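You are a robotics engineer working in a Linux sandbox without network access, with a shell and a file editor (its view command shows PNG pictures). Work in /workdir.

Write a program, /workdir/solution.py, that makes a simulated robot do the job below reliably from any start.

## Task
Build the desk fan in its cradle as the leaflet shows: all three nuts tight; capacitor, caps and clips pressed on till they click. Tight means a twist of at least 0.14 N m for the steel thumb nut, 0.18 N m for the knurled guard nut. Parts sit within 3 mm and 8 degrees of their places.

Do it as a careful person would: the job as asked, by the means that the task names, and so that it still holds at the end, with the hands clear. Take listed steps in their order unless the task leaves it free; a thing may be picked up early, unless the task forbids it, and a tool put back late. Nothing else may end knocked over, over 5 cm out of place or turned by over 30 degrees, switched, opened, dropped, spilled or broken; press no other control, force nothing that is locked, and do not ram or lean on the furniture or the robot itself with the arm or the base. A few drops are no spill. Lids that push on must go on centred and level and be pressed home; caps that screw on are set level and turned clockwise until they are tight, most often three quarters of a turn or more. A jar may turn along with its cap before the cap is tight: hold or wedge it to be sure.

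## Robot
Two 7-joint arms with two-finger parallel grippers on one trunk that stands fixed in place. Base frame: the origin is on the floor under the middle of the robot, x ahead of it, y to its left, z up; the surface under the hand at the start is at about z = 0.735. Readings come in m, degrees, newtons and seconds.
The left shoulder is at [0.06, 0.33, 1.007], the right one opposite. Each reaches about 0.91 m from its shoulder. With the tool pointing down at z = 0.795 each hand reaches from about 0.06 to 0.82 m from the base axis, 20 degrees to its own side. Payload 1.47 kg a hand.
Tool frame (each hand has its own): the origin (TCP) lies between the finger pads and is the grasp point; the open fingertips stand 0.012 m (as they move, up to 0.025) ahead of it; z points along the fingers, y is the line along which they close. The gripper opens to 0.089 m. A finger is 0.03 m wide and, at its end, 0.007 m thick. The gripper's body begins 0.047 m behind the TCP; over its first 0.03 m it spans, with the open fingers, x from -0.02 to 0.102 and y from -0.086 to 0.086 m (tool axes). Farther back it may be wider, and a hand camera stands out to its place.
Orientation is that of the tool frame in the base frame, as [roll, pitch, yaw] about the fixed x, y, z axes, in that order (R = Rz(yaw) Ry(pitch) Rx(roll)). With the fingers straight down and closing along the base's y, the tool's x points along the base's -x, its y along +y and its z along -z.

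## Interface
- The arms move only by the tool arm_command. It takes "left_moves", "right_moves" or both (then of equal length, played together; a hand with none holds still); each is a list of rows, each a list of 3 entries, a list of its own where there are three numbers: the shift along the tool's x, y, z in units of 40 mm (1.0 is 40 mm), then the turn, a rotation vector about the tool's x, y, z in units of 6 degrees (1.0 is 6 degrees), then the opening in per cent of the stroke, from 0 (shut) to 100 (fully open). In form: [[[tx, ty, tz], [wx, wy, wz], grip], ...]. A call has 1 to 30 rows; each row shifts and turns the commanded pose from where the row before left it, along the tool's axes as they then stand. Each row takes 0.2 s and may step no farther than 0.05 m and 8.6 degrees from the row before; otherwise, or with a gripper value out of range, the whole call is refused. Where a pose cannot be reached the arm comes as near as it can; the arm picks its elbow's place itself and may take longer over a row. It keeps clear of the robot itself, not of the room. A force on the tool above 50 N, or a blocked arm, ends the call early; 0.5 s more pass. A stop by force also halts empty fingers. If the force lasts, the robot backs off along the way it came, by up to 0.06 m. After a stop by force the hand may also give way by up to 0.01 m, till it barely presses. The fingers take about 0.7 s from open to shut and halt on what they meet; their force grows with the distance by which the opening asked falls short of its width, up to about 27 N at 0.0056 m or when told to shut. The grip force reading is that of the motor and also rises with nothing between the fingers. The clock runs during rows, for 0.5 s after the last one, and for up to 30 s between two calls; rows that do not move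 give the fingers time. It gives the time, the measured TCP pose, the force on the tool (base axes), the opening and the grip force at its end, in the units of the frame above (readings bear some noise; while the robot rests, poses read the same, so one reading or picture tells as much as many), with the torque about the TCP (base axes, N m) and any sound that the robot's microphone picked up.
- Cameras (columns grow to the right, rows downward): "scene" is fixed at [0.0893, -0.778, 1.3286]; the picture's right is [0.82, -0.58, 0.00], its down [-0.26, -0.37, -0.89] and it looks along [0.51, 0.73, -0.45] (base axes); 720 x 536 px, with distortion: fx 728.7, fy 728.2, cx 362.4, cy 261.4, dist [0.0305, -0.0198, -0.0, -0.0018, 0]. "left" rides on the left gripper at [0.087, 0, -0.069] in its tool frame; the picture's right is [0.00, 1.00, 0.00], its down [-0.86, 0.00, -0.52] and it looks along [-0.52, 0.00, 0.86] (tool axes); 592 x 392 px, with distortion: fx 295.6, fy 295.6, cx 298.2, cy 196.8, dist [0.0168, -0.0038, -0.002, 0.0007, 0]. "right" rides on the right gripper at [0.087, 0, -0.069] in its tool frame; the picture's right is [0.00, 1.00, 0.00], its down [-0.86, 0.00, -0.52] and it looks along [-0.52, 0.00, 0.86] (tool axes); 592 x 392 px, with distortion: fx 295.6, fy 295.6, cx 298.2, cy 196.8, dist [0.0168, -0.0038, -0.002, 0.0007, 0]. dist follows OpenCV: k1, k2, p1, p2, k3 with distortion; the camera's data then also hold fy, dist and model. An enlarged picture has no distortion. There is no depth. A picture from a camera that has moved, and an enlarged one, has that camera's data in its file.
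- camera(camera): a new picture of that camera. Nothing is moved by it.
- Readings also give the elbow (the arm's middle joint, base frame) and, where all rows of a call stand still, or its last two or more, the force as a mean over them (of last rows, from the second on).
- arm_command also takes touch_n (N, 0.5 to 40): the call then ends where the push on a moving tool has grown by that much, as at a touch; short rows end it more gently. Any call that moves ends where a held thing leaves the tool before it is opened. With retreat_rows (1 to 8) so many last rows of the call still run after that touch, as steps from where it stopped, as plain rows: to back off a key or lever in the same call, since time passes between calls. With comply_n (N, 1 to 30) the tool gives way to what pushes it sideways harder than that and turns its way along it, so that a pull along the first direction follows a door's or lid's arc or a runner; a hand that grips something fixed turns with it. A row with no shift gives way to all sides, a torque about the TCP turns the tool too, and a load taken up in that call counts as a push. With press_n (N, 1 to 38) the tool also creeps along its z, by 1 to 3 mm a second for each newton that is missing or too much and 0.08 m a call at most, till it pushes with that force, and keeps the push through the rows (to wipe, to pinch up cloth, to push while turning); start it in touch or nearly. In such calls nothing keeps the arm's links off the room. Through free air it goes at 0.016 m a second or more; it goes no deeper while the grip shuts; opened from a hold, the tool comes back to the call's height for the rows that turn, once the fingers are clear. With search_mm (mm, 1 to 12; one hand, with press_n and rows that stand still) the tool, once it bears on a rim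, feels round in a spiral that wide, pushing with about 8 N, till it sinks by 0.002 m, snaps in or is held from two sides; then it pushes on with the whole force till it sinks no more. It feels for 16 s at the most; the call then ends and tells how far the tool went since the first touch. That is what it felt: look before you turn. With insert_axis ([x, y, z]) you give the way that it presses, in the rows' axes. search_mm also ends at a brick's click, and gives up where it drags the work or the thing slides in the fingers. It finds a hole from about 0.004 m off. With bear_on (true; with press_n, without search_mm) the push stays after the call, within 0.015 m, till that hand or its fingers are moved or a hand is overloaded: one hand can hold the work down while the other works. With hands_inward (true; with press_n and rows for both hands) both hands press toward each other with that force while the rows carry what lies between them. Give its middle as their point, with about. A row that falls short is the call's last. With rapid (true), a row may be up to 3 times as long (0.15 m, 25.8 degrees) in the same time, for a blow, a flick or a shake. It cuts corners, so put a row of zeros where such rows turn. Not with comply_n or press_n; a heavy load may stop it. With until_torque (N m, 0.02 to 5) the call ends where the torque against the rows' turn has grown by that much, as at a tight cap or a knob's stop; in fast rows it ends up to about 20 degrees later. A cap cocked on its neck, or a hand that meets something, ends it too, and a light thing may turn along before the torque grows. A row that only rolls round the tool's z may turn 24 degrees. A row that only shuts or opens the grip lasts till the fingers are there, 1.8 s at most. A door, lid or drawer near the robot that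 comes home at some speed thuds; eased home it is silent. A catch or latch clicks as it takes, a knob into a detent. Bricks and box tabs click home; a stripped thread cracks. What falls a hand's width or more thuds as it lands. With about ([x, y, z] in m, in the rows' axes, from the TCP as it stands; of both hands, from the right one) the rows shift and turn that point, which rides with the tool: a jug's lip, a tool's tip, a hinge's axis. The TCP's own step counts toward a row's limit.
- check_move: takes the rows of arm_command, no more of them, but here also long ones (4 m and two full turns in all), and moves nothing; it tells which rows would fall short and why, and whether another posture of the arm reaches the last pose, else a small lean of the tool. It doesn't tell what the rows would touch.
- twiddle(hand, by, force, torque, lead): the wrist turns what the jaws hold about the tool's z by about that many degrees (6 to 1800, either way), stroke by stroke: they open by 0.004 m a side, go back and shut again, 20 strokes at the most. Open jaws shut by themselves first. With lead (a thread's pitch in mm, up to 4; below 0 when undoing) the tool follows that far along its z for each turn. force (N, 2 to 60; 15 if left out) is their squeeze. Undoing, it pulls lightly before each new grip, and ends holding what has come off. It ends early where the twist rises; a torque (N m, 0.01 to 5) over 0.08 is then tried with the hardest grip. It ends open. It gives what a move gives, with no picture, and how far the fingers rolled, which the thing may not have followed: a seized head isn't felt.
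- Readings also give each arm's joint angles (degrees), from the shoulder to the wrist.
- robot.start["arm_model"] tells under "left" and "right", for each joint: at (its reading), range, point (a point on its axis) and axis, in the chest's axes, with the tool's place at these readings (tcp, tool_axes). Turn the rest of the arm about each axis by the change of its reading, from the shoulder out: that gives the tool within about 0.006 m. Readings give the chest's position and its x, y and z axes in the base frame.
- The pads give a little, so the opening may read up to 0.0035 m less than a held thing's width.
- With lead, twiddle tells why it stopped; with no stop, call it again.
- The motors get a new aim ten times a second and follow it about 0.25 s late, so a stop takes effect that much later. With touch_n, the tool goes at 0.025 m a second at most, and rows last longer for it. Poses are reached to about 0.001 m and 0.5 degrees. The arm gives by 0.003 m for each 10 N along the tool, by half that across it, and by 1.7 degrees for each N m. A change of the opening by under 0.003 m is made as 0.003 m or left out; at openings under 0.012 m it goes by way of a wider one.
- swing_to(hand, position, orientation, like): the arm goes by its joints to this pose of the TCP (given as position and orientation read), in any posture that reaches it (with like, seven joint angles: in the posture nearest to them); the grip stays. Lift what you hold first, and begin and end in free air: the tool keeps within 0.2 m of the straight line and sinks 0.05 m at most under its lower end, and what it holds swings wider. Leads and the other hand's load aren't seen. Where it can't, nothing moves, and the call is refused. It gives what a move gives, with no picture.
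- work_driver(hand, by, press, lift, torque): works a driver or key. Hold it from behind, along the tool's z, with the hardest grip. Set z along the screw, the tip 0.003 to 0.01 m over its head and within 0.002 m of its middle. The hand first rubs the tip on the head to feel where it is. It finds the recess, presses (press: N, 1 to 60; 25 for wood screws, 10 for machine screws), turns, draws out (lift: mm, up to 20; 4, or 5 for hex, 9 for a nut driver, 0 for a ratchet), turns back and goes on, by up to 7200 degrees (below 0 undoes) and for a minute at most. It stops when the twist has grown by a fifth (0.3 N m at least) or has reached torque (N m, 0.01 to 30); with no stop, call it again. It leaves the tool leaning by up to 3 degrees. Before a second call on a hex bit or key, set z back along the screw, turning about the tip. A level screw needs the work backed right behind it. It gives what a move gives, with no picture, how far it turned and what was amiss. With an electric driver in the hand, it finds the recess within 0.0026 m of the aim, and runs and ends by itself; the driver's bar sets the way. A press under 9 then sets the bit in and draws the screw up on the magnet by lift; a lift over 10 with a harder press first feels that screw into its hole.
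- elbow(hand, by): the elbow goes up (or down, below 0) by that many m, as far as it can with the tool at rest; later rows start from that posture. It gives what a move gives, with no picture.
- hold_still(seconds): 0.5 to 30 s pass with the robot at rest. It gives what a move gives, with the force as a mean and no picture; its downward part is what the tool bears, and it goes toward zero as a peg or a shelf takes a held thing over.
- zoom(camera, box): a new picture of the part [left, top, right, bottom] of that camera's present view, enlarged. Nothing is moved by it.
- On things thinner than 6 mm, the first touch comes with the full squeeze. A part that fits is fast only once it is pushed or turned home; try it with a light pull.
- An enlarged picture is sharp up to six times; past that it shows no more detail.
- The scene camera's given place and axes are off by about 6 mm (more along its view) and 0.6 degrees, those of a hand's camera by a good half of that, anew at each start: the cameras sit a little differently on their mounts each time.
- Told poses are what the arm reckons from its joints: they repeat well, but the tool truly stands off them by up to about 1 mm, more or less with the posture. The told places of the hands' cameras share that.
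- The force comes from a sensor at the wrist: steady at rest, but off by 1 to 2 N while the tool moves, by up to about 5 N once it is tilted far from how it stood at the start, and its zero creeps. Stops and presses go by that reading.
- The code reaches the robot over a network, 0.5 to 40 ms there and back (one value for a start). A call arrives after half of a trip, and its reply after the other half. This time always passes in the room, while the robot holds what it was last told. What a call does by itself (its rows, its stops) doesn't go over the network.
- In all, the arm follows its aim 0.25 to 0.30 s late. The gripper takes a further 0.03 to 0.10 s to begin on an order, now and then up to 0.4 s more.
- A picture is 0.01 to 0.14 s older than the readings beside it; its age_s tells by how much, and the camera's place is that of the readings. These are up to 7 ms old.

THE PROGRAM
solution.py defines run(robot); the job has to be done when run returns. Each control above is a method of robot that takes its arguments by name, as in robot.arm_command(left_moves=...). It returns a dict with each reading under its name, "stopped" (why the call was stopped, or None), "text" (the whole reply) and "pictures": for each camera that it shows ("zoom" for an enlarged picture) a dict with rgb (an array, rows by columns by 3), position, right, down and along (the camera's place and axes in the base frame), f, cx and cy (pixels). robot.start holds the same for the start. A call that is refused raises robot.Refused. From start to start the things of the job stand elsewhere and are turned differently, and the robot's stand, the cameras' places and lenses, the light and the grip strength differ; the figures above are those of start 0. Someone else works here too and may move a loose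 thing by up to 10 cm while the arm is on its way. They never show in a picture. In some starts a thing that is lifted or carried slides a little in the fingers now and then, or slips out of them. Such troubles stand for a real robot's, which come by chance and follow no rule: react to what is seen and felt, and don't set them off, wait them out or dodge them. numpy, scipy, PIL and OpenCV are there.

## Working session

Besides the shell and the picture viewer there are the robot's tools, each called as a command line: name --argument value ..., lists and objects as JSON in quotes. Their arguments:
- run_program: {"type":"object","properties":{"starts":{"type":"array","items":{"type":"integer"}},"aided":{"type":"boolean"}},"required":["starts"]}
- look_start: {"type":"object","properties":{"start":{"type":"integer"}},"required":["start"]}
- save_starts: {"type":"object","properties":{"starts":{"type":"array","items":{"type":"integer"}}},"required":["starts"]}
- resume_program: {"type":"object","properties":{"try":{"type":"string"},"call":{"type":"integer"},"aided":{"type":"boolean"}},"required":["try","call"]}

Start 0 reads:
clock: 0.0
left_position: [0.4542, 0.2546, 1.015]
left_orientation: [-179.8, -0.1, -179.8]
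left_contact_force: [0.0, 0.0, 0.0]
left_ft_torque: [0.0, 0.0, 0.0]
left_width: 0.0887
left_gripper_force: 0.1
left_joint angles: [73.5, -26.6, -53.0, 123.3, -21.6, 74.6, -150.2]
left_elbow: [0.071, 0.441, 1.283]
right_position: [0.4563, -0.0781, 1.0183]
right_orientation: [-180.0, 0.0, -180.0]
right_contact_force: [0.0, 0.0, 0.0]
right_ft_torque: [0.0, 0.0, 0.0]
right_width: 0.0887
right_gripper_force: 0.0
right_joint angles: [28.3, -1.6, 4.0, 110.3, 0.1, 71.3, -147.7]
right_elbow: [0.097, -0.3059, 1.3009]
chest position: [0.0001, -0.0, 1.007]
chest axes: [[1.0, 0.0004, 0.0], [-0.0004, 1.0, 0.0], [0.0, 0.0, 1.0]]
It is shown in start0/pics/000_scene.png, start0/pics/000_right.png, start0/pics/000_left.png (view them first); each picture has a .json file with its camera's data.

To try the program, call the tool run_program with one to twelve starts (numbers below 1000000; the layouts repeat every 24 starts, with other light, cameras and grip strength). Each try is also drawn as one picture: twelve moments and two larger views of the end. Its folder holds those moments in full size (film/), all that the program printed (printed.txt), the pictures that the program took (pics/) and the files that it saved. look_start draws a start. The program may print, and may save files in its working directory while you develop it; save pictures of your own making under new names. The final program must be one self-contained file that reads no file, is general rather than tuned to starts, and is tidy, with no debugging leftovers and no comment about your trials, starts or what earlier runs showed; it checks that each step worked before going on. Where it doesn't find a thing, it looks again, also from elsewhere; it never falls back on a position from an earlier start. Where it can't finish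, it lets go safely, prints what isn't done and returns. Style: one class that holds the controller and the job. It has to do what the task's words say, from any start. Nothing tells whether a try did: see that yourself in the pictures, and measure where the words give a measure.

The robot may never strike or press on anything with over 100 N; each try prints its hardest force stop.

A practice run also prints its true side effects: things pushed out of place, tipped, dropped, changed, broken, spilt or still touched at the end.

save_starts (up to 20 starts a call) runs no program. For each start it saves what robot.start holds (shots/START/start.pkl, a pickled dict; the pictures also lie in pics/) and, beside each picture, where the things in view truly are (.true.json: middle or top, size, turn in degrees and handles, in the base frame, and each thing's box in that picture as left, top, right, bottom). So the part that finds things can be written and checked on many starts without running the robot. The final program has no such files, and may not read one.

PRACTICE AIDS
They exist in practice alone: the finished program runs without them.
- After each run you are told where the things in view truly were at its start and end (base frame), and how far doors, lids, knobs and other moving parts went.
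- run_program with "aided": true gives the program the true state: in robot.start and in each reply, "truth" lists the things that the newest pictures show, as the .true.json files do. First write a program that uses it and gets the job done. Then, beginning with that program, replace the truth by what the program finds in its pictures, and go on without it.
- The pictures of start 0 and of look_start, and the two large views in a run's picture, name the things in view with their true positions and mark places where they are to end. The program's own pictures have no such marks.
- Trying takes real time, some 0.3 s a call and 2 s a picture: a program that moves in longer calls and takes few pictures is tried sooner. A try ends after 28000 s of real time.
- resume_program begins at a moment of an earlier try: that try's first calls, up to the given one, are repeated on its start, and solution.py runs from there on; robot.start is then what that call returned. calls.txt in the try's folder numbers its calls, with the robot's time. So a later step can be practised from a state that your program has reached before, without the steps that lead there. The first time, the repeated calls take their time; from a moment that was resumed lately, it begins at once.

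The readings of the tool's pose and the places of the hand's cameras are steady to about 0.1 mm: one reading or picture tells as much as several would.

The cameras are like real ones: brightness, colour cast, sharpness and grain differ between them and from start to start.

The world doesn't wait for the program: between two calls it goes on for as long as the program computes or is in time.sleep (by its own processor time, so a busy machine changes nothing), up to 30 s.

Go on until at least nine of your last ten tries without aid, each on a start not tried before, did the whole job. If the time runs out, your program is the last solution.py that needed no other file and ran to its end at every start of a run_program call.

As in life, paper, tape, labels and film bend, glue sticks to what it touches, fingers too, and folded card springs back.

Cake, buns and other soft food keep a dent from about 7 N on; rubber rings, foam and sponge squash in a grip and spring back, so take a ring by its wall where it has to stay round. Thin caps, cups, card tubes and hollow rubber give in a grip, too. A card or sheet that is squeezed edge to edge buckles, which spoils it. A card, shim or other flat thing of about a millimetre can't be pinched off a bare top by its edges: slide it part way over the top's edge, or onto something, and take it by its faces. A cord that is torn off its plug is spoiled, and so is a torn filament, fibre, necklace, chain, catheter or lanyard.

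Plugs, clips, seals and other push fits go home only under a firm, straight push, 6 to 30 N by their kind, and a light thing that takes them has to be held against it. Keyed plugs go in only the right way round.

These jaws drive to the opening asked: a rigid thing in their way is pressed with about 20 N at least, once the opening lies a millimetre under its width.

```bash
cd /workdir; ls -laR . | head -60; cat start0/pics/*.json; nproc; free -g; python3 -V; pip list 2>/dev/null
```

```text
.:
total 16
drwxr-xr-x  4 agent agent 4096 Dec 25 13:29 .
drwxr-xr-x 22 root  root  4096 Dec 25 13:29 ..
drwxr-xr-x  2 agent agent 4096 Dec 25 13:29 pics
drwxr-xr-x  3 agent agent 4096 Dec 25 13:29 start0

./pics:
total 8
drwxr-xr-x 2 agent agent 4096 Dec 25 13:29 .
drwxr-xr-x 4 agent agent 4096 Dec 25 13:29 ..

./start0:
total 12
drwxr-xr-x 3 agent agent 4096 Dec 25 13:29 .
drwxr-xr-x 4 agent agent 4096 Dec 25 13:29 ..
drwxr-xr-x 2 agent agent 4096 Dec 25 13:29 pics

./start0/pics:
total 1360
drwxr-xr-x 2 agent agent   4096 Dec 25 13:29 .
drwxr-xr-x 3 agent agent   4096 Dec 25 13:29 ..
-rw-r--r-- 1 agent agent    273 Jan  1  1970 000_left.json
-rw-r--r-- 1 agent agent 349457 Jan  1  1970 000_left.png
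-rw-r--r-- 1 agent agent    271 Jan  1  1970 000_right.json
-rw-r--r-- 1 agent agent 353531 Jan  1  1970 000_right.png
-rw-r--r-- 1 agent agent    271 Jan  1  1970 000_scene.json
-rw-r--r-- 1 agent agent 662509 Jan  1  1970 000_scene.png
{"position": [0.3669, 0.2554, 1.0847], "right": [-0.0032, 1.0, -0.003], "down": [0.8574, 0.0044, 0.5147], "along": [0.5147, -0.001, -0.8574], "f": 295.6, "cx": 298.2, "cy": 196.8, "fy": 295.6, "dist": [0.0168, -0.0038, -0.002, 0.0007, 0], "model": "radial", "age_s": 0.033}{"position": [0.3701, -0.0774, 1.089], "right": [-0.0005, 1.0, -0.0003], "down": [0.8563, 0.0006, 0.5165], "along": [0.5165, 0.0, -0.8564], "f": 295.6, "cx": 298.2, "cy": 196.8, "fy": 295.6, "dist": [0.0168, -0.0038, -0.002, 0.0007, 0], "model": "radial", "age_s": 0.044}{"position": [0.0893, -0.778, 1.3286], "right": [0.8176, -0.5758, 0.0], "down": [-0.258, -0.3663, -0.894], "along": [0.5148, 0.7309, -0.448], "f": 728.7, "cx": 362.4, "cy": 261.4, "fy": 728.2, "dist": [0.0305, -0.0198, -0.0, -0.0018, 0], "model": "radial", "age_s": 0.04}2
               total        used        free      shared  buff/cache   available
Mem:               3           0           3           0           0           3
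Swap:              0           0           0
Python 3.13.15
```

View /workdir/start0/pics/000_scene.png

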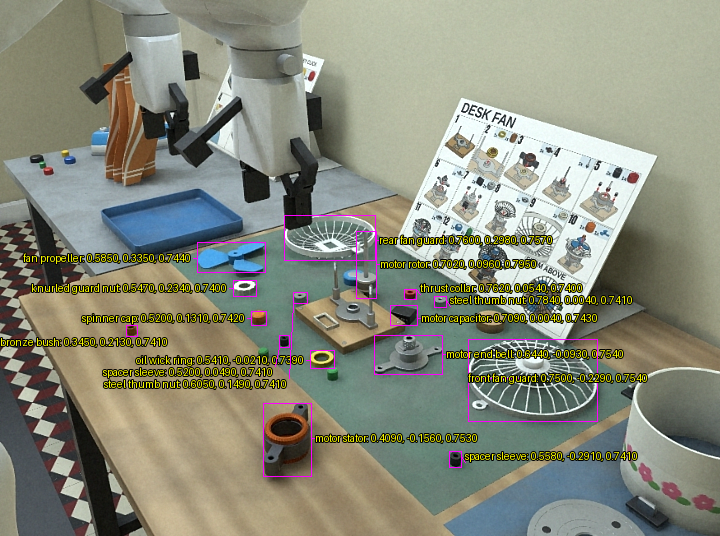

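View /workdir/start0/pics/000_right.png

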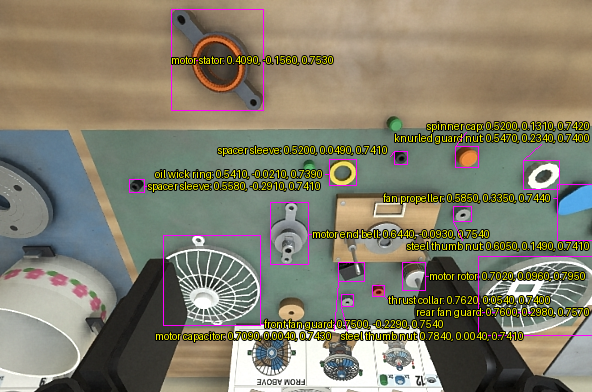

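View /workdir/start0/pics/000_left.png

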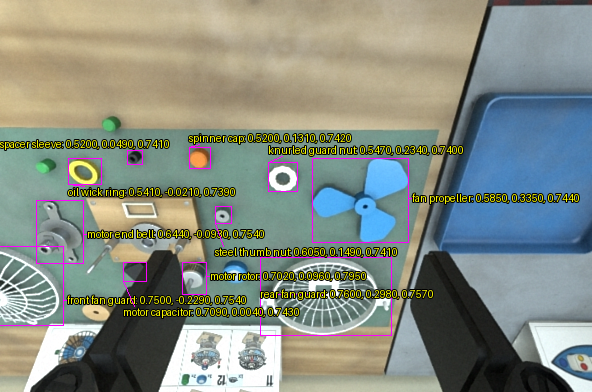

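save_starts --starts '[0,1,2,3,4,5,6,7,8,9,10,11]'

```text
shots/0: start.pkl, pics/000_scene.true.json, pics/000_right.true.json, pics/000_left.true.json
shots/1: start.pkl, pics/000_scene.true.json, pics/000_right.true.json, pics/000_left.true.json
shots/2: start.pkl, pics/000_scene.true.json, pics/000_right.true.json, pics/000_left.true.json
shots/3: start.pkl, pics/000_scene.true.json, pics/000_right.true.json, pics/000_left.true.json
shots/4: start.pkl, pics/000_scene.true.json, pics/000_right.true.json, pics/000_left.true.json
shots/5: start.pkl, pics/000_scene.true.json, pics/000_right.true.json, pics/000_left.true.json
shots/6: start.pkl, pics/000_scene.true.json, pics/000_right.true.json, pics/000_left.true.json
shots/7: start.pkl, pics/000_scene.true.json, pics/000_right.true.json, pics/000_left.true.json
shots/8: start.pkl, pics/000_scene.true.json, pics/000_right.true.json, pics/000_left.true.json
shots/9: start.pkl, pics/000_scene.true.json, pics/000_right.true.json, pics/000_left.true.json
shots/10: start.pkl, pics/000_scene.true.json, pics/000_right.true.json, pics/000_left.true.json
shots/11: start.pkl, pics/000_scene.true.json, pics/000_right.true.json, pics/000_left.true.json
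```

```bash
cd /workdir; ls -R shots | head -30; cat shots/0/pics/*scene*.true.json; python3 -c "
import numpy, scipy, cv2, PIL
print(numpy.__version__, scipy.__version__, cv2.__version__, PIL.__version__)
import importlib
for m in ['matplotlib','sklearn','skimage','torch','numba','mujoco']:
    try: importlib.import_module(m); print(m,'yes')
    except Exception as e: print(m,'no')
"; which gcc g++
```

```text
shots:
0
1
10
11
2
3
4
5
6
7
8
9

shots/0:
pics
start.pkl

shots/0/pics:
000_left.json
000_left.png
000_left.true.json
000_right.json
000_right.png
000_right.true.json
000_scene.json
000_scene.png
000_scene.true.json

shots/1:
{"time_s": 0.0, "things": [{"name": "bronze bush", "centre": [0.345, 0.213, 0.741], "size": [0.014, 0.014, 0.012], "yaw": 150.0, "tilt": 0, "foot_top_z": [0.735, 0.747], "box": [126, 325, 137, 336]}, {"name": "oil wick ring", "centre": [0.541, -0.021, 0.739], "size": [0.034, 0.034, 0.008], "yaw": 175.0, "tilt": 0, "foot_top_z": [0.735, 0.743], "box": [310, 350, 334, 368]}, {"name": "motor stator", "centre": [0.409, -0.156, 0.753], "size": [0.113, 0.056, 0.036], "yaw": 39.0, "tilt": 0, "foot_top_z": [0.735, 0.771], "box": [263, 403, 311, 476]}, {"name": "motor rotor", "centre": [0.702, 0.096, 0.795], "size": [0.034, 0.034, 0.12], "yaw": -148.0, "tilt": 0, "foot_top_z": [0.735, 0.855], "box": [356, 231, 376, 298]}, {"name": "thrust collar", "centre": [0.762, 0.054, 0.74], "size": [0.018, 0.017, 0.01], "yaw": 48.0, "tilt": 0, "foot_top_z": [0.735, 0.745], "box": [404, 289, 416, 299]}, {"name": "spacer sleeve", "centre": [0.52, 0.049, 0.741], "size": [0.013, 0.013, 0.012], "yaw": -14.0, "tilt": 0, "foot_top_z": [0.735, 0.747], "box": [279, 335, 289, 347]}, {"name": "spacer sleeve", "centre": [0.558, -0.291, 0.741], "size": [0.013, 0.013, 0.012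], "yaw": 50.0, "tilt": 0, "foot_top_z": [0.735, 0.747], "box": [449, 451, 461, 467]}, {"name": "motor end bell", "centre": [0.644, -0.093, 0.754], "size": [0.113, 0.056, 0.039], "yaw": 175.0, "tilt": 0, "foot_top_z": [0.735, 0.774], "box": [374, 335, 442, 374]}, {"name": "rear fan guard", "centre": [0.76, 0.298, 0.757], "size": [0.21, 0.171, 0.044], "yaw": -90.0, "tilt": 0, "foot_top_z": [0.735, 0.779], "box": [284, 215, 375, 260]}, {"name": "fan propeller", "centre": [0.585, 0.335, 0.744], "size": [0.122, 0.128, 0.018], "yaw": -90.0, "tilt": 0, "foot_top_z": [0.735, 0.753], "box": [197, 242, 265, 272]}, {"name": "front fan guard", "centre": [0.75, -0.229, 0.754], "size": [0.21, 0.171, 0.039], "yaw": 0.0, "tilt": 0, "foot_top_z": [0.735, 0.774], "box": [468, 339, 597, 421]}, {"name": "steel thumb nut", "centre": [0.605, 0.149, 0.741], "size": [0.02, 0.02, 0.012], "yaw": -62.0, "tilt": 0, "foot_top_z": [0.735, 0.747], "box": [293, 292, 307, 303]}, {"name": "steel thumb nut", "centre": [0.784, 0.004, 0.741], "size": [0.02, 0.02, 0.012], "yaw": 4.0, "tilt": 0, "foot_top_z": [0.735, 0.747], "box": [434, 296, 446, 307]}, {"name": "motor capacitor", "centre": [0.709, 0.004, 0.743], "size": [0.034, 0.016, 0.026], "yaw": -63.0, "tilt": 90, "foot_top_z": [0.735, 0.751], "box": [390, 305, 417, 325]}, {"name": "knurled guard nut", "centre": [0.547, 0.234, 0.74], "size": [0.036, 0.036, 0.011], "yaw": -88.0, "tilt": 0, "foot_top_z": [0.735, 0.746], "box": [233, 280, 256, 296]}, {"name": "spinner cap", "centre": [0.52, 0.131, 0.742], "size": [0.022, 0.022, 0.015], "yaw": -53.0, "tilt": 0, "foot_top_z": [0.735, 0.75], "box": [251, 311, 266, 325]}]}2.3.5 1.16.1 4.12.0 12.3.0
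matplotlib no
sklearn no
skimage no
torch no
numba no
mujoco yeswhich: no gcc in (/usr/local/sbin:/usr/local/bin:/usr/sbin:/usr/bin:/sbin:/bin)
which: no g++ in (/usr/local/sbin:/usr/local/bin:/usr/sbin:/usr/bin:/sbin:/bin)
```

save_starts --starts '[12,13,14,15,16,17,18,19,20,21,22,23]'

```text
shots/12: start.pkl, pics/000_scene.true.json, pics/000_right.true.json, pics/000_left.true.json
shots/13: start.pkl, pics/000_scene.true.json, pics/000_right.true.json, pics/000_left.true.json
shots/14: start.pkl, pics/000_scene.true.json, pics/000_right.true.json, pics/000_left.true.json
shots/15: start.pkl, pics/000_scene.true.json, pics/000_right.true.json, pics/000_left.true.json
shots/16: start.pkl, pics/000_scene.true.json, pics/000_right.true.json, pics/000_left.true.json
shots/17: start.pkl, pics/000_scene.true.json, pics/000_right.true.json, pics/000_left.true.json
shots/18: start.pkl, pics/000_scene.true.json, pics/000_right.true.json, pics/000_left.true.json
shots/19: start.pkl, pics/000_scene.true.json, pics/000_right.true.json, pics/000_left.true.json
shots/20: start.pkl, pics/000_scene.true.json, pics/000_right.true.json, pics/000_left.true.json
shots/21: start.pkl, pics/000_scene.true.json, pics/000_right.true.json, pics/000_left.true.json
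shots/22: start.pkl, pics/000_scene.true.json, pics/000_right.true.json, pics/000_left.true.json
shots/23: start.pkl, pics/000_scene.true.json, pics/000_right.true.json, pics/000_left.true.json
```

```bash
cd /workdir; python3 -c "
import pickle
s=pickle.load(open('shots/0/start.pkl','rb'))
for k,v in s.items():
    if k=='pictures':
        for c,p in v.items():
            print(c,{a:(b.shape if a=='rgb' else b) for a,b in p.items()})
    else: print(k,':',v)
"
python3 -c "
from PIL import Image
import pickle
W=Image.new('RGB',(720*3,536*2))
for i in range(6):
    s=pickle.load(open(f'shots/{i}/start.pkl','rb'))
    W.paste(Image.fromarray(s['pictures']['scene']['rgb']),(720*(i%3),536*(i//3)))
W.save('/tmp/m.png')
"
```

```text
stopped : None
text : clock: 0.0
left_position: [0.4542, 0.2546, 1.015]
left_orientation: [-179.8, -0.1, -179.8]
left_contact_force: [0.0, 0.0, 0.0]
left_ft_torque: [0.0, 0.0, 0.0]
left_width: 0.0887
left_gripper_force: 0.1
left_joint angles: [73.5, -26.6, -53.0, 123.3, -21.6, 74.6, -150.2]
left_elbow: [0.071, 0.441, 1.283]
right_position: [0.4563, -0.0781, 1.0183]
right_orientation: [-180.0, 0.0, -180.0]
right_contact_force: [0.0, 0.0, 0.0]
right_ft_torque: [0.0, 0.0, 0.0]
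right_width: 0.0887
right_gripper_force: 0.0
right_joint angles: [28.3, -1.6, 4.0, 110.3, 0.1, 71.3, -147.7]
right_elbow: [0.097, -0.3059, 1.3009]
chest position: [0.0001, -0.0, 1.007]
chest axes: [[1.0, 0.0004, 0.0], [-0.0004, 1.0, 0.0], [0.0, 0.0, 1.0]]
clock : 0.0
left_position : [0.4542, 0.2546, 1.015]
left_orientation : [-179.8, -0.1, -179.8]
left_contact_force : [0.0, 0.0, 0.0]
left_ft_torque : [0.0, 0.0, 0.0]
left_width : 0.0887
left_gripper_force : 0.1
left_joint angles : [73.5, -26.6, -53.0, 123.3, -21.6, 74.6, -150.2]
left_elbow : [0.071, 0.441, 1.283]
right_position : [0.4563, -0.0781, 1.0183]
right_orientation : [-180.0, 0.0, -180.0]
right_contact_force : [0.0, 0.0, 0.0]
right_ft_torque : [0.0, 0.0, 0.0]
right_width : 0.0887
right_gripper_force : 0.0
right_joint angles : [28.3, -1.6, 4.0, 110.3, 0.1, 71.3, -147.7]
right_elbow : [0.097, -0.3059, 1.3009]
chest position : [0.0001, -0.0, 1.007]
chest axes : [[1.0, 0.0004, 0.0], [-0.0004, 1.0, 0.0], [0.0, 0.0, 1.0]]
scene {'position': array([ 0.0893, -0.778 ,  1.3286]), 'right': array([ 0.8176, -0.5758,  0.    ]), 'down': array([-0.258 , -0.3663, -0.894 ]), 'along': array([ 0.5148,  0.7309, -0.448 ]), 'f': 728.7, 'cx': 362.4, 'cy': 261.4, 'fy': 728.2, 'dist': array([ 0.0305, -0.0198, -0.    , -0.0018,  0.    ]), 'model': 'radial', 'age_s': 0.04, 'rgb': (536, 720, 3)}
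right {'position': array([ 0.3701, -0.0774,  1.089 ]), 'right': array([-5.e-04,  1.e+00, -3.e-04]), 'down': array([8.563e-01, 6.000e-04, 5.165e-01]), 'along': array([ 0.5165,  0.    , -0.8564]), 'f': 295.6, 'cx': 298.2, 'cy': 196.8, 'fy': 295.6, 'dist': array([ 0.0168, -0.0038, -0.002 ,  0.0007,  0.    ]), 'model': 'radial', 'age_s': 0.044, 'rgb': (392, 592, 3)}
left {'position': array([0.3669, 0.2554, 1.0847]), 'right': array([-0.0032,  1.    , -0.003 ]), 'down': array([0.8574, 0.0044, 0.5147]), 'along': array([ 0.5147, -0.001 , -0.8574]), 'f': 295.6, 'cx': 298.2, 'cy': 196.8, 'fy': 295.6, 'dist': array([ 0.0168, -0.0038, -0.002 ,  0.0007,  0.    ]), 'model': 'radial', 'age_s': 0.033, 'rgb': (392, 592, 3)}
arm_model : {'left': {'at': [73.47, -26.61, -52.98, 123.27, -21.57, 74.63, -150.22], 'range': [[-175.0, 175.0], [-116.0, 118.0], [-175.0, 175.0], [-3.0, 181.0], [-175.0, 175.0], [-95.0, 178.0], [-175.0, 175.0]], 'point': [[0.06, 0.33, 0.0], [0.06, 0.33, 0.0], [0.0227, 0.4558, 0.262], [0.0709, 0.4406, 0.2761], [0.3887, 0.2927, 0.2548], [0.3887, 0.2927, 0.2548], [0.4546, 0.2549, 0.1578]], 'axis': [[0.0, 0.0, -1.0], [0.9587, 0.2844, 0.0], [0.1274, -0.4294, -0.8941], [0.3742, 0.8556, -0.3576], [-0.8379, 0.4772, 0.265], [0.4941, 0.8694, -0.0033], [0.0016, 0.0029, 1.0]], 'slides': [False, False, False, False, False, False, False], 'tcp': [0.4544, 0.2545, 0.008], 'tool_axes': [[-1.0, -0.0029, 0.0016], [-0.0029, 1.0, -0.0029], [-0.0016, -0.0029, -1.0]]}, 'right': {'at': [28.33, -1.63, 4.04, 110.28, 0.12, 71.35, -147.67], 'range': [[-175.0, 175.0], [-116.0, 118.0], [-175.0, 175.0], [-3.0, 181.0], [-175.0, 175.0], [-95.0, 178.0], [-175.0, 175.0]], 'point': [[0.06, -0.33, 0.0], [0.06, -0.33, 0.0], [0.0527, -0.334, 0.2929], [0.097, -0.3059, 0.2944], [0.392, -0.1189, 0.2582], [0.392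, -0.1189, 0.2582], [0.4562, -0.0782, 0.1612]], 'axis': [[0.0, 0.0, 1.0], [-0.4746, 0.8802, 0.0], [-0.0251, -0.0135, 0.9996], [-0.5354, 0.8446, -0.002], [0.8005, 0.5068, -0.3199], [-0.5349, 0.8449, 0.0], [-0.0001, -0.0001, -1.0]], 'slides': [False, False, False, False, False, False, False], 'tcp': [0.4562, -0.0783, 0.0114], 'tool_axes': [[-1.0, -0.0001, 0.0001], [-0.0001, 1.0, -0.0001], [-0.0001, -0.0001, -1.0]]}}
```

View /tmp/m.png

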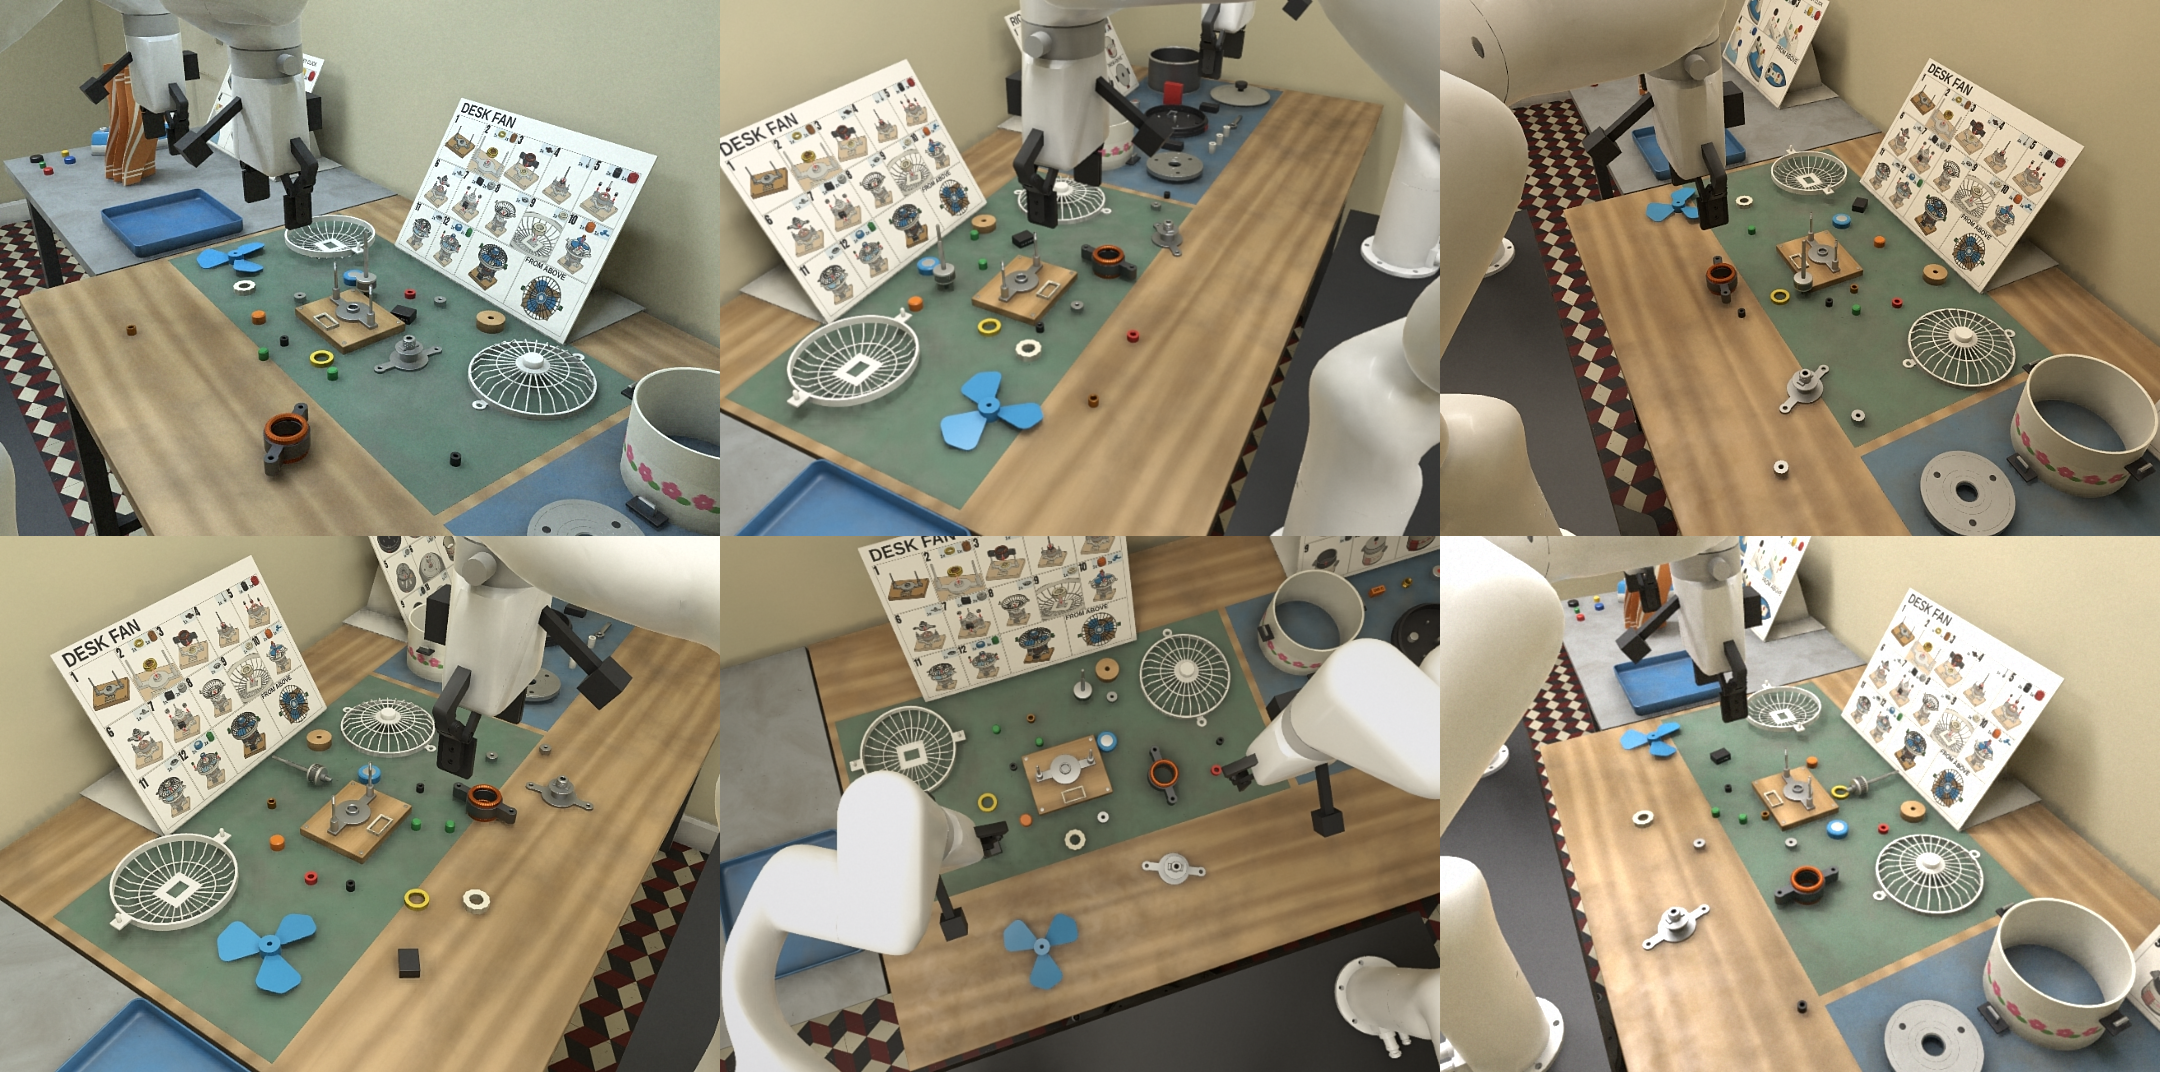

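```bash
cd /workdir; cat > solution.py <<'E'
import numpy as np
from PIL import Image
def run(robot):
    import json
    print(json.dumps(robot.start.get('truth'), default=str))
    k=0
    boxes=[[50,20,330,300]]
    for y in range(20,290,60):
        for x in range(50,320,85):
            boxes.append([x,y,x+100,y+75])
    for b in boxes:
        r=robot.zoom(camera='scene',box=b)
        p=r['pictures']['zoom']
        Image.fromarray(p['rgb']).save(f'z{k:02d}.png'); k+=1
        print(b,p['rgb'].shape,{a:v for a,v in p.items() if a!='rgb'})
    print(r['text'])
E
python3 - <<'E'
import json,glob,collections
T=collections.defaultdict(list)
for s in range(24):
    d={}
    for f in glob.glob(f'/workdir/shots/{s}/pics/*.true.json'):
        for t in json.load(open(f))['things']:
            d[(t['name'],tuple(t['centre']))]=t
    for k,t in d.items(): T[k[0]].append((s,t))
for n,l in T.items():
    print(n,len(l),l[0][1]['size'])
    print('   ',' '.join(f"{s}:({t['centre'][0]:.2f},{t['centre'][1]:.2f},{t['centre'][2]:.3f},y{t['yaw']:.0f},t{t['tilt']})" for s,t in l))
E
```

```text
bronze bush 24 [0.014, 0.014, 0.012]
    0:(0.34,0.21,0.741,y150,t0) 1:(0.38,0.21,0.741,y148,t0) 2:(0.65,-0.06,0.741,y-98,t0) 3:(0.77,0.14,0.741,y67,t0) 4:(0.71,0.07,0.741,y17,t0) 5:(0.51,-0.08,0.741,y13,t0) 6:(0.51,0.19,0.741,y43,t0) 7:(0.61,0.06,0.741,y-86,t0) 8:(0.73,-0.10,0.741,y-2,t0) 9:(0.58,0.16,0.741,y-66,t0) 10:(0.43,-0.20,0.741,y100,t0) 11:(0.50,-0.29,0.741,y4,t0) 12:(0.53,0.00,0.741,y-82,t0) 13:(0.65,-0.09,0.741,y-31,t0) 14:(0.47,0.11,0.741,y34,t0) 15:(0.53,0.08,0.741,y110,t0) 16:(0.43,0.03,0.741,y-164,t0) 17:(0.51,0.13,0.741,y138,t0) 18:(0.51,0.06,0.741,y128,t0) 19:(0.55,0.08,0.741,y85,t0) 20:(0.48,0.18,0.741,y-129,t0) 21:(0.69,-0.10,0.741,y137,t0) 22:(0.60,0.17,0.741,y110,t0) 23:(0.51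,-0.01,0.741,y-156,t0)
oil wick ring 24 [0.034, 0.034, 0.008]
    0:(0.54,-0.02,0.739,y175,t0) 1:(0.58,0.15,0.739,y138,t0) 2:(0.52,-0.02,0.739,y-96,t0) 3:(0.47,0.18,0.739,y-87,t0) 4:(0.58,0.20,0.739,y40,t0) 5:(0.67,-0.08,0.739,y-119,t0) 6:(0.78,-0.06,0.739,y164,t0) 7:(0.76,-0.14,0.739,y29,t0) 8:(0.76,0.03,0.739,y91,t0) 9:(0.68,0.15,0.739,y-123,t0) 10:(0.55,-0.05,0.739,y-104,t0) 11:(0.59,-0.22,0.739,y-166,t0) 12:(0.76,-0.22,0.739,y-49,t0) 13:(0.74,-0.10,0.739,y-122,t0) 14:(0.35,0.06,0.739,y-56,t0) 15:(0.73,0.14,0.739,y109,t0) 16:(0.47,0.17,0.739,y-84,t0) 17:(0.37,0.06,0.739,y176,t0) 18:(0.71,-0.09,0.739,y-164,t0) 19:(0.66,-0.17,0.739,y-151,t0) 20:(0.51,-0.15,0.739,y121,t0) 21:(0.75,-0.12,0.739,y-78,t0) 22:(0.65,0.12,0.739,y100,t0) 23:(0.75,-0.08,0.739,y-119,t0)
motor stator 24 [0.113, 0.056, 0.036]
    0:(0.41,-0.16,0.753,y39,t0) 1:(0.49,-0.07,0.753,y168,t0) 2:(0.44,0.06,0.753,y78,t0) 3:(0.48,-0.04,0.753,y-5,t0) 4:(0.53,-0.12,0.753,y0,t0) 5:(0.50,-0.27,0.753,y-177,t0) 6:(0.35,-0.23,0.753,y9,t0) 7:(0.58,-0.28,0.753,y-76,t0) 8:(0.47,-0.14,0.753,y102,t0) 9:(0.67,-0.06,0.753,y-90,t0) 10:(0.57,-0.17,0.753,y0,t0) 11:(0.48,-0.37,0.753,y-148,t0) 12:(0.38,-0.25,0.753,y161,t0) 13:(0.47,-0.02,0.753,y171,t0) 14:(0.45,-0.05,0.753,y5,t0) 15:(0.57,-0.02,0.753,y-37,t0) 16:(0.52,-0.24,0.753,y94,t0) 17:(0.51,-0.11,0.753,y-3,t0) 18:(0.40,-0.15,0.753,y85,t0) 19:(0.39,-0.08,0.753,y83,t0) 20:(0.51,-0.02,0.753,y-1,t0) 21:(0.59,-0.21,0.753,y-86,t0) 22:(0.57,-0.06,0.753,y171,t0) 23:(0.51,-0.24,0.753,y34,t0)
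motor rotor 24 [0.034, 0.034, 0.12]
    0:(0.70,0.10,0.795,y-148,t0) 1:(0.70,0.09,0.795,y-63,t0) 2:(0.57,-0.02,0.795,y-117,t0) 3:(0.78,0.05,0.752,y-88,t90) 4:(0.72,-0.03,0.795,y-87,t0) 5:(0.73,-0.09,0.752,y93,t90) 6:(0.56,0.12,0.795,y12,t0) 7:(0.60,-0.39,0.795,y36,t0) 8:(0.84,-0.02,0.795,y15,t0) 9:(0.74,-0.00,0.795,y76,t0) 10:(0.49,0.03,0.752,y89,t90) 11:(0.64,-0.21,0.752,y-178,t90) 12:(0.77,-0.13,0.752,y96,t89) 13:(0.46,-0.17,0.795,y13,t0) 14:(0.66,0.07,0.795,y-10,t0) 15:(0.77,-0.03,0.795,y-98,t0) 16:(0.56,-0.14,0.795,y178,t0) 17:(0.49,0.02,0.795,y168,t0) 18:(0.77,0.10,0.795,y-81,t0) 19:(0.60,-0.28,0.795,y-178,t0) 20:(0.64,0.06,0.795,y176,t0) 21:(0.53,0.07,0.795,y5,t0) 22:(0.53,-0.18,0.795,y128,t0) 23:(0.71,-0.20,0.795,y-46,t0)
thrust collar 24 [0.018, 0.017, 0.01]
    0:(0.76,0.05,0.740,y48,t0) 1:(0.38,0.07,0.740,y-2,t0) 2:(0.70,-0.12,0.740,y-30,t0) 3:(0.62,0.23,0.740,y-30,t0) 4:(0.51,-0.22,0.740,y24,t0) 5:(0.69,-0.20,0.740,y-53,t0) 6:(0.49,-0.18,0.740,y-56,t0) 7:(0.54,0.18,0.740,y-138,t0) 8:(0.38,-0.10,0.740,y-126,t0) 9:(0.39,-0.05,0.740,y171,t0) 10:(0.47,-0.02,0.740,y172,t0) 11:(0.48,-0.17,0.740,y90,t0) 12:(0.45,0.03,0.740,y79,t0) 13:(0.39,0.14,0.740,y75,t0) 14:(0.67,0.01,0.740,y-93,t0) 15:(0.48,0.20,0.740,y144,t0) 16:(0.53,0.09,0.740,y79,t0) 17:(0.40,0.01,0.740,y-147,t0) 18:(0.38,-0.03,0.740,y77,t0) 19:(0.51,-0.29,0.740,y-110,t0) 20:(0.70,0.09,0.740,y-42,t0) 21:(0.57,0.33,0.740,y2,t0) 22:(0.75,-0.06,0.740,y-116,t0) 23:(0.66,-0.15,0.740,y174,t0)
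spacer sleeve 48 [0.013, 0.013, 0.012]
    0:(0.52,0.05,0.741,y-14,t0) 0:(0.56,-0.29,0.741,y50,t0) 1:(0.51,0.12,0.741,y-130,t0) 1:(0.50,-0.36,0.741,y162,t0) 2:(0.45,-0.03,0.741,y170,t0) 2:(0.59,-0.07,0.741,y-114,t0) 3:(0.56,0.21,0.741,y61,t0) 3:(0.59,-0.03,0.741,y116,t0) 4:(0.63,0.13,0.741,y86,t0) 4:(0.56,-0.25,0.741,y-157,t0) 5:(0.48,0.02,0.741,y-22,t0) 5:(0.41,-0.45,0.741,y-45,t0) 6:(0.81,0.06,0.741,y-83,t0) 6:(0.59,-0.09,0.741,y-64,t0) 7:(0.76,-0.08,0.741,y-39,t0) 7:(0.40,-0.27,0.741,y-87,t0) 8:(0.61,0.06,0.741,y-59,t0) 8:(0.79,-0.02,0.741,y42,t0) 9:(0.77,0.09,0.741,y129,t0) 9:(0.44,0.09,0.741,y-80,t0) 10:(0.41,0.11,0.741,y-98,t0) 10:(0.61,-0.12,0.741,y28,t0) 11:(0.66,-0.24,0.741,y110,t0) 11:(0.44,-0.21,0.741,y167,t0) 12:(0.44,-0.15,0.741,y56,t0) 12:(0.53,-0.05,0.741,y-99,t0) 13:(0.68,-0.02,0.741,y150,t0) 13:(0.58,0.13,0.741,y45,t0) 14:(0.77,-0.01,0.741,y44,t0) 14:(0.45,-0.36,0.741,y-76,t0) 15:(0.53,0.13,0.741,y114,t0) 15:(0.54,0.24,0.741,y-121,t0) 16:(0.58,0.26,0.741,y136,t0) 16:(0.46,0.01,0.741,y-45,t0) 17:(0.42,-0.20,0.741,y91,t0) 17:(0.37,-0.25,0.741,y-69,t0) 18:(0.48,-0.08,0.741,y98,t0) 18:(0.58,0.13,0.741,y-169,t0) 19:(0.49,-0.36,0.741,y-15,t0) 19:(0.46,-0.04,0.741,y119,t0) 20:(0.43,0.25,0.741,y-151,t0) 20:(0.70,-0.02,0.741,y24,t0) 21:(0.79,-0.01,0.741,y177,t0) 21:(0.48,-0.24,0.741,y-74,t0) 22:(0.68,0.06,0.741,y-102,t0) 22:(0.56,-0.13,0.741,y-171,t0) 23:(0.52,0.03,0.741,y-174,t0) 23:(0.65,-0.08,0.741,y157,t0)
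motor end bell 24 [0.113, 0.056, 0.039]
    0:(0.64,-0.09,0.754,y175,t0) 1:(0.44,-0.21,0.754,y-47,t0) 2:(0.47,-0.22,0.754,y25,t0) 3:(0.40,-0.14,0.754,y-178,t0) 4:(0.36,-0.09,0.754,y-114,t0) 5:(0.30,-0.24,0.754,y-165,t0) 6:(0.43,-0.01,0.754,y19,t0) 7:(0.51,-0.49,0.754,y-150,t0) 8:(0.65,-0.22,0.754,y4,t0) 9:(0.30,-0.20,0.754,y117,t0) 10:(0.59,-0.28,0.754,y2,t0) 11:(0.42,0.01,0.754,y-127,t0) 12:(0.51,-0.40,0.754,y-100,t0) 13:(0.52,-0.32,0.754,y-7,t0) 14:(0.42,-0.24,0.754,y-75,t0) 15:(0.36,-0.23,0.754,y138,t0) 16:(0.63,-0.01,0.754,y149,t0) 17:(0.51,-0.28,0.754,y139,t0) 18:(0.47,-0.29,0.754,y11,t0) 19:(0.46,-0.43,0.754,y175,t0) 20:(0.40,-0.12,0.754,y-4,t0) 21:(0.39,-0.17,0.754,y-118,t0) 22:(0.43,-0.23,0.754,y-94,t0) 23:(0.32,-0.39,0.754,y154,t0)
rear fan guard 24 [0.21, 0.171, 0.044]
    0:(0.76,0.30,0.757,y-90,t0) 1:(0.69,0.31,0.757,y-93,t0) 2:(0.75,0.31,0.757,y-91,t0) 3:(0.76,0.35,0.757,y-90,t0) 4:(0.71,0.30,0.757,y-91,t0) 5:(0.68,0.21,0.757,y-93,t0) 6:(0.72,0.29,0.757,y-76,t0) 7:(0.85,0.26,0.757,y169,t0) 8:(0.73,0.32,0.757,y82,t0) 9:(0.71,0.31,0.757,y-90,t0) 10:(0.71,0.24,0.757,y-89,t0) 11:(0.75,0.28,0.757,y12,t0) 12:(0.76,0.15,0.757,y-90,t0) 13:(0.71,0.20,0.757,y-90,t0) 14:(0.71,0.25,0.757,y-90,t0) 15:(0.76,0.35,0.757,y-90,t0) 16:(0.77,0.47,0.757,y95,t0) 17:(0.71,0.30,0.757,y-90,t0) 18:(0.66,0.26,0.757,y-88,t0) 19:(0.69,0.21,0.757,y-84,t0) 20:(0.69,0.39,0.757,y-91,t0) 21:(0.70,0.24,0.757,y-93,t0) 22:(0.71,0.30,0.757,y-90,t0) 23:(0.71,0.20,0.757,y-90,t0)
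fan propeller 24 [0.122, 0.128, 0.018]
    0:(0.58,0.34,0.744,y-90,t0) 1:(0.49,0.30,0.744,y76,t0) 2:(0.46,0.33,0.744,y-59,t0) 3:(0.58,0.35,0.744,y-98,t0) 4:(0.31,0.18,0.744,y51,t0) 5:(0.40,0.24,0.744,y-85,t0) 6:(0.41,0.27,0.744,y-91,t0) 7:(0.38,0.12,0.744,y-156,t0) 8:(0.50,0.31,0.744,y118,t0) 9:(0.39,0.18,0.744,y91,t0) 10:(0.55,0.29,0.744,y90,t0) 11:(0.51,0.23,0.744,y-161,t0) 12:(0.44,0.17,0.744,y68,t0) 13:(0.53,0.24,0.744,y12,t0) 14:(0.52,0.29,0.744,y-46,t0) 15:(0.49,0.36,0.744,y-78,t0) 16:(0.57,0.38,0.744,y-59,t0) 17:(0.41,0.25,0.744,y-110,t0) 18:(0.42,0.19,0.744,y-67,t0) 19:(0.34,0.19,0.744,y-167,t0) 20:(0.36,0.40,0.744,y-66,t0) 21:(0.46,0.25,0.744,y-7,t0) 22:(0.53,0.31,0.744,y-90,t0) 23:(0.42,0.23,0.744,y168,t0)
front fan guard 24 [0.21, 0.171, 0.039]
    0:(0.75,-0.23,0.754,y0,t0) 1:(0.67,-0.24,0.754,y4,t0) 2:(0.74,-0.26,0.754,y-6,t0) 3:(0.73,-0.15,0.754,y-5,t0) 4:(0.70,-0.23,0.754,y0,t0) 5:(0.69,-0.33,0.754,y2,t0) 6:(0.72,-0.26,0.754,y-1,t0) 7:(0.75,-0.38,0.754,y0,t0) 8:(0.85,-0.25,0.754,y9,t0) 9:(0.66,-0.26,0.754,y7,t0) 10:(0.78,-0.30,0.754,y5,t0) 11:(0.67,-0.36,0.754,y-2,t0) 12:(0.74,-0.40,0.754,y3,t0) 13:(0.70,-0.33,0.754,y0,t0) 14:(0.65,-0.28,0.754,y-16,t0) 15:(0.78,-0.20,0.754,y-1,t0) 16:(0.77,-0.21,0.754,y-3,t0) 17:(0.70,-0.23,0.754,y0,t0) 18:(0.70,-0.28,0.754,y0,t0) 19:(0.76,-0.37,0.754,y179,t0) 20:(0.71,-0.14,0.754,y-6,t0) 21:(0.75,-0.28,0.754,y0,t0) 22:(0.67,-0.25,0.754,y0,t0) 23:(0.73,-0.35,0.754,y-1,t0)
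steel thumb nut 48 [0.02, 0.02, 0.012]
    0:(0.60,0.15,0.741,y-62,t0) 0:(0.78,0.00,0.741,y4,t0) 1:(0.49,0.05,0.741,y168,t0) 1:(0.50,-0.30,0.741,y68,t0) 2:(0.51,-0.30,0.741,y113,t0) 2:(0.38,-0.33,0.741,y69,t0) 3:(0.53,-0.17,0.741,y-176,t0) 3:(0.46,-0.24,0.741,y131,t0) 4:(0.49,0.01,0.741,y-118,t0) 4:(0.70,-0.08,0.741,y33,t0) 5:(0.52,-0.17,0.741,y-11,t0) 5:(0.38,-0.10,0.741,y-164,t0) 6:(0.56,-0.26,0.741,y-42,t0) 6:(0.72,-0.04,0.741,y-154,t0) 7:(0.44,-0.32,0.741,y-73,t0) 7:(0.71,-0.24,0.741,y-143,t0) 8:(0.54,-0.18,0.741,y-111,t0) 8:(0.53,-0.28,0.741,y-81,t0) 9:(0.35,-0.09,0.741,y-49,t0) 9:(0.57,-0.38,0.741,y87,t0) 10:(0.56,-0.41,0.741,y74,t0) 10:(0.41,-0.24,0.741,y134,t0) 11:(0.52,-0.23,0.741,y72,t0) 11:(0.45,-0.09,0.741,y96,t0) 12:(0.63,-0.22,0.741,y-13,t0) 12:(0.52,-0.17,0.741,y86,t0) 13:(0.32,-0.22,0.741,y170,t0) 13:(0.60,-0.18,0.741,y-41,t0) 14:(0.48,-0.39,0.741,y-100,t0) 14:(0.31,-0.07,0.741,y138,t0) 15:(0.44,-0.10,0.741,y-78,t0) 15:(0.50,-0.23,0.741,y-136,t0) 16:(0.52,-0.09,0.741,y97,t0) 16:(0.53,-0.01,0.741,y178,t0) 17:(0.28,-0.12,0.741,y-148,t0) 17:(0.36,-0.06,0.741,y166,t0) 18:(0.66,-0.04,0.741,y-155,t0) 18:(0.38,-0.38,0.741,y-129,t0) 19:(0.47,-0.20,0.741,y9,t0) 19:(0.50,-0.08,0.741,y21,t0) 20:(0.38,0.01,0.741,y-158,t0) 20:(0.43,-0.24,0.741,y-88,t0) 21:(0.61,-0.38,0.741,y-18,t0) 21:(0.40,-0.29,0.741,y50,t0) 22:(0.50,-0.23,0.741,y49,t0) 22:(0.53,-0.35,0.741,y-20,t0) 23:(0.47,-0.07,0.741,y-42,t0) 23:(0.34,-0.12,0.741,y101,t0)
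motor capacitor 24 [0.034, 0.016, 0.026]
    0:(0.71,0.00,0.743,y-63,t90) 1:(0.66,-0.08,0.743,y-114,t90) 2:(0.80,0.17,0.743,y-138,t90) 3:(0.43,0.28,0.743,y125,t90) 4:(0.49,0.21,0.743,y-87,t90) 5:(0.50,0.12,0.743,y11,t90) 6:(0.71,0.11,0.743,y34,t90) 7:(0.65,0.10,0.743,y43,t90) 8:(0.55,0.05,0.743,y-162,t90) 9:(0.52,0.14,0.743,y128,t90) 10:(0.59,0.10,0.743,y41,t90) 11:(0.35,-0.21,0.743,y-126,t90) 12:(0.73,-0.06,0.743,y-139,t90) 13:(0.68,0.05,0.743,y59,t90) 14:(0.53,0.14,0.743,y-32,t90) 15:(0.68,-0.00,0.743,y-72,t90) 16:(0.78,0.30,0.743,y160,t90) 17:(0.40,0.38,0.743,y131,t90) 18:(0.46,0.01,0.743,y167,t90) 19:(0.73,-0.10,0.743,y-90,t90) 20:(0.42,0.13,0.743,y-56,t90) 21:(0.59,-0.12,0.743,y-29,t90) 22:(0.33,0.24,0.743,y165,t90) 23:(0.55,0.16,0.743,y98,t90)
knurled guard nut 24 [0.036, 0.036, 0.011]
    0:(0.55,0.23,0.740,y-88,t0) 1:(0.50,0.17,0.740,y128,t0) 2:(0.58,0.29,0.740,y-24,t0) 3:(0.40,0.14,0.740,y-163,t0) 4:(0.46,0.07,0.740,y132,t0) 5:(0.32,0.01,0.740,y48,t0) 6:(0.42,0.11,0.740,y-10,t0) 7:(0.39,-0.01,0.740,y17,t0) 8:(0.64,0.14,0.740,y-118,t0) 9:(0.44,0.32,0.740,y69,t0) 10:(0.71,0.01,0.740,y-33,t0) 11:(0.63,0.03,0.740,y-161,t0) 12:(0.57,0.17,0.740,y123,t0) 13:(0.52,0.10,0.740,y-171,t0) 14:(0.74,0.05,0.740,y159,t0) 15:(0.38,0.10,0.740,y-134,t0) 16:(0.74,0.04,0.740,y10,t0) 17:(0.66,-0.07,0.740,y-173,t0) 18:(0.59,-0.13,0.740,y-48,t0) 19:(0.50,-0.15,0.740,y142,t0) 20:(0.50,0.27,0.740,y164,t0) 21:(0.39,-0.04,0.740,y63,t0) 22:(0.43,0.18,0.740,y118,t0) 23:(0.68,-0.03,0.740,y135,t0)
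spinner cap 24 [0.022, 0.022, 0.015]
    0:(0.52,0.13,0.742,y-53,t0) 1:(0.71,0.16,0.742,y117,t0) 2:(0.77,0.04,0.742,y55,t0) 3:(0.70,0.20,0.742,y138,t0) 4:(0.52,0.14,0.742,y33,t0) 5:(0.66,0.02,0.742,y78,t0) 6:(0.72,0.06,0.742,y-121,t0) 7:(0.58,0.12,0.742,y-138,t0) 8:(0.53,0.13,0.742,y24,t0) 9:(0.59,0.26,0.742,y-25,t0) 10:(0.80,0.04,0.742,y63,t0) 11:(0.68,-0.04,0.742,y128,t0) 12:(0.59,0.07,0.742,y-142,t0) 13:(0.62,0.05,0.742,y159,t0) 14:(0.61,-0.11,0.742,y61,t0) 15:(0.61,0.19,0.742,y119,t0) 16:(0.50,0.26,0.742,y-82,t0) 17:(0.57,0.27,0.742,y51,t0) 18:(0.76,0.03,0.742,y18,t0) 19:(0.50,0.12,0.742,y41,t0) 20:(0.69,0.21,0.742,y51,t0) 21:(0.73,-0.01,0.742,y-77,t0) 22:(0.71,0.14,0.742,y-32,t0) 23:(0.61,-0.14,0.742,y-171,t0)
```

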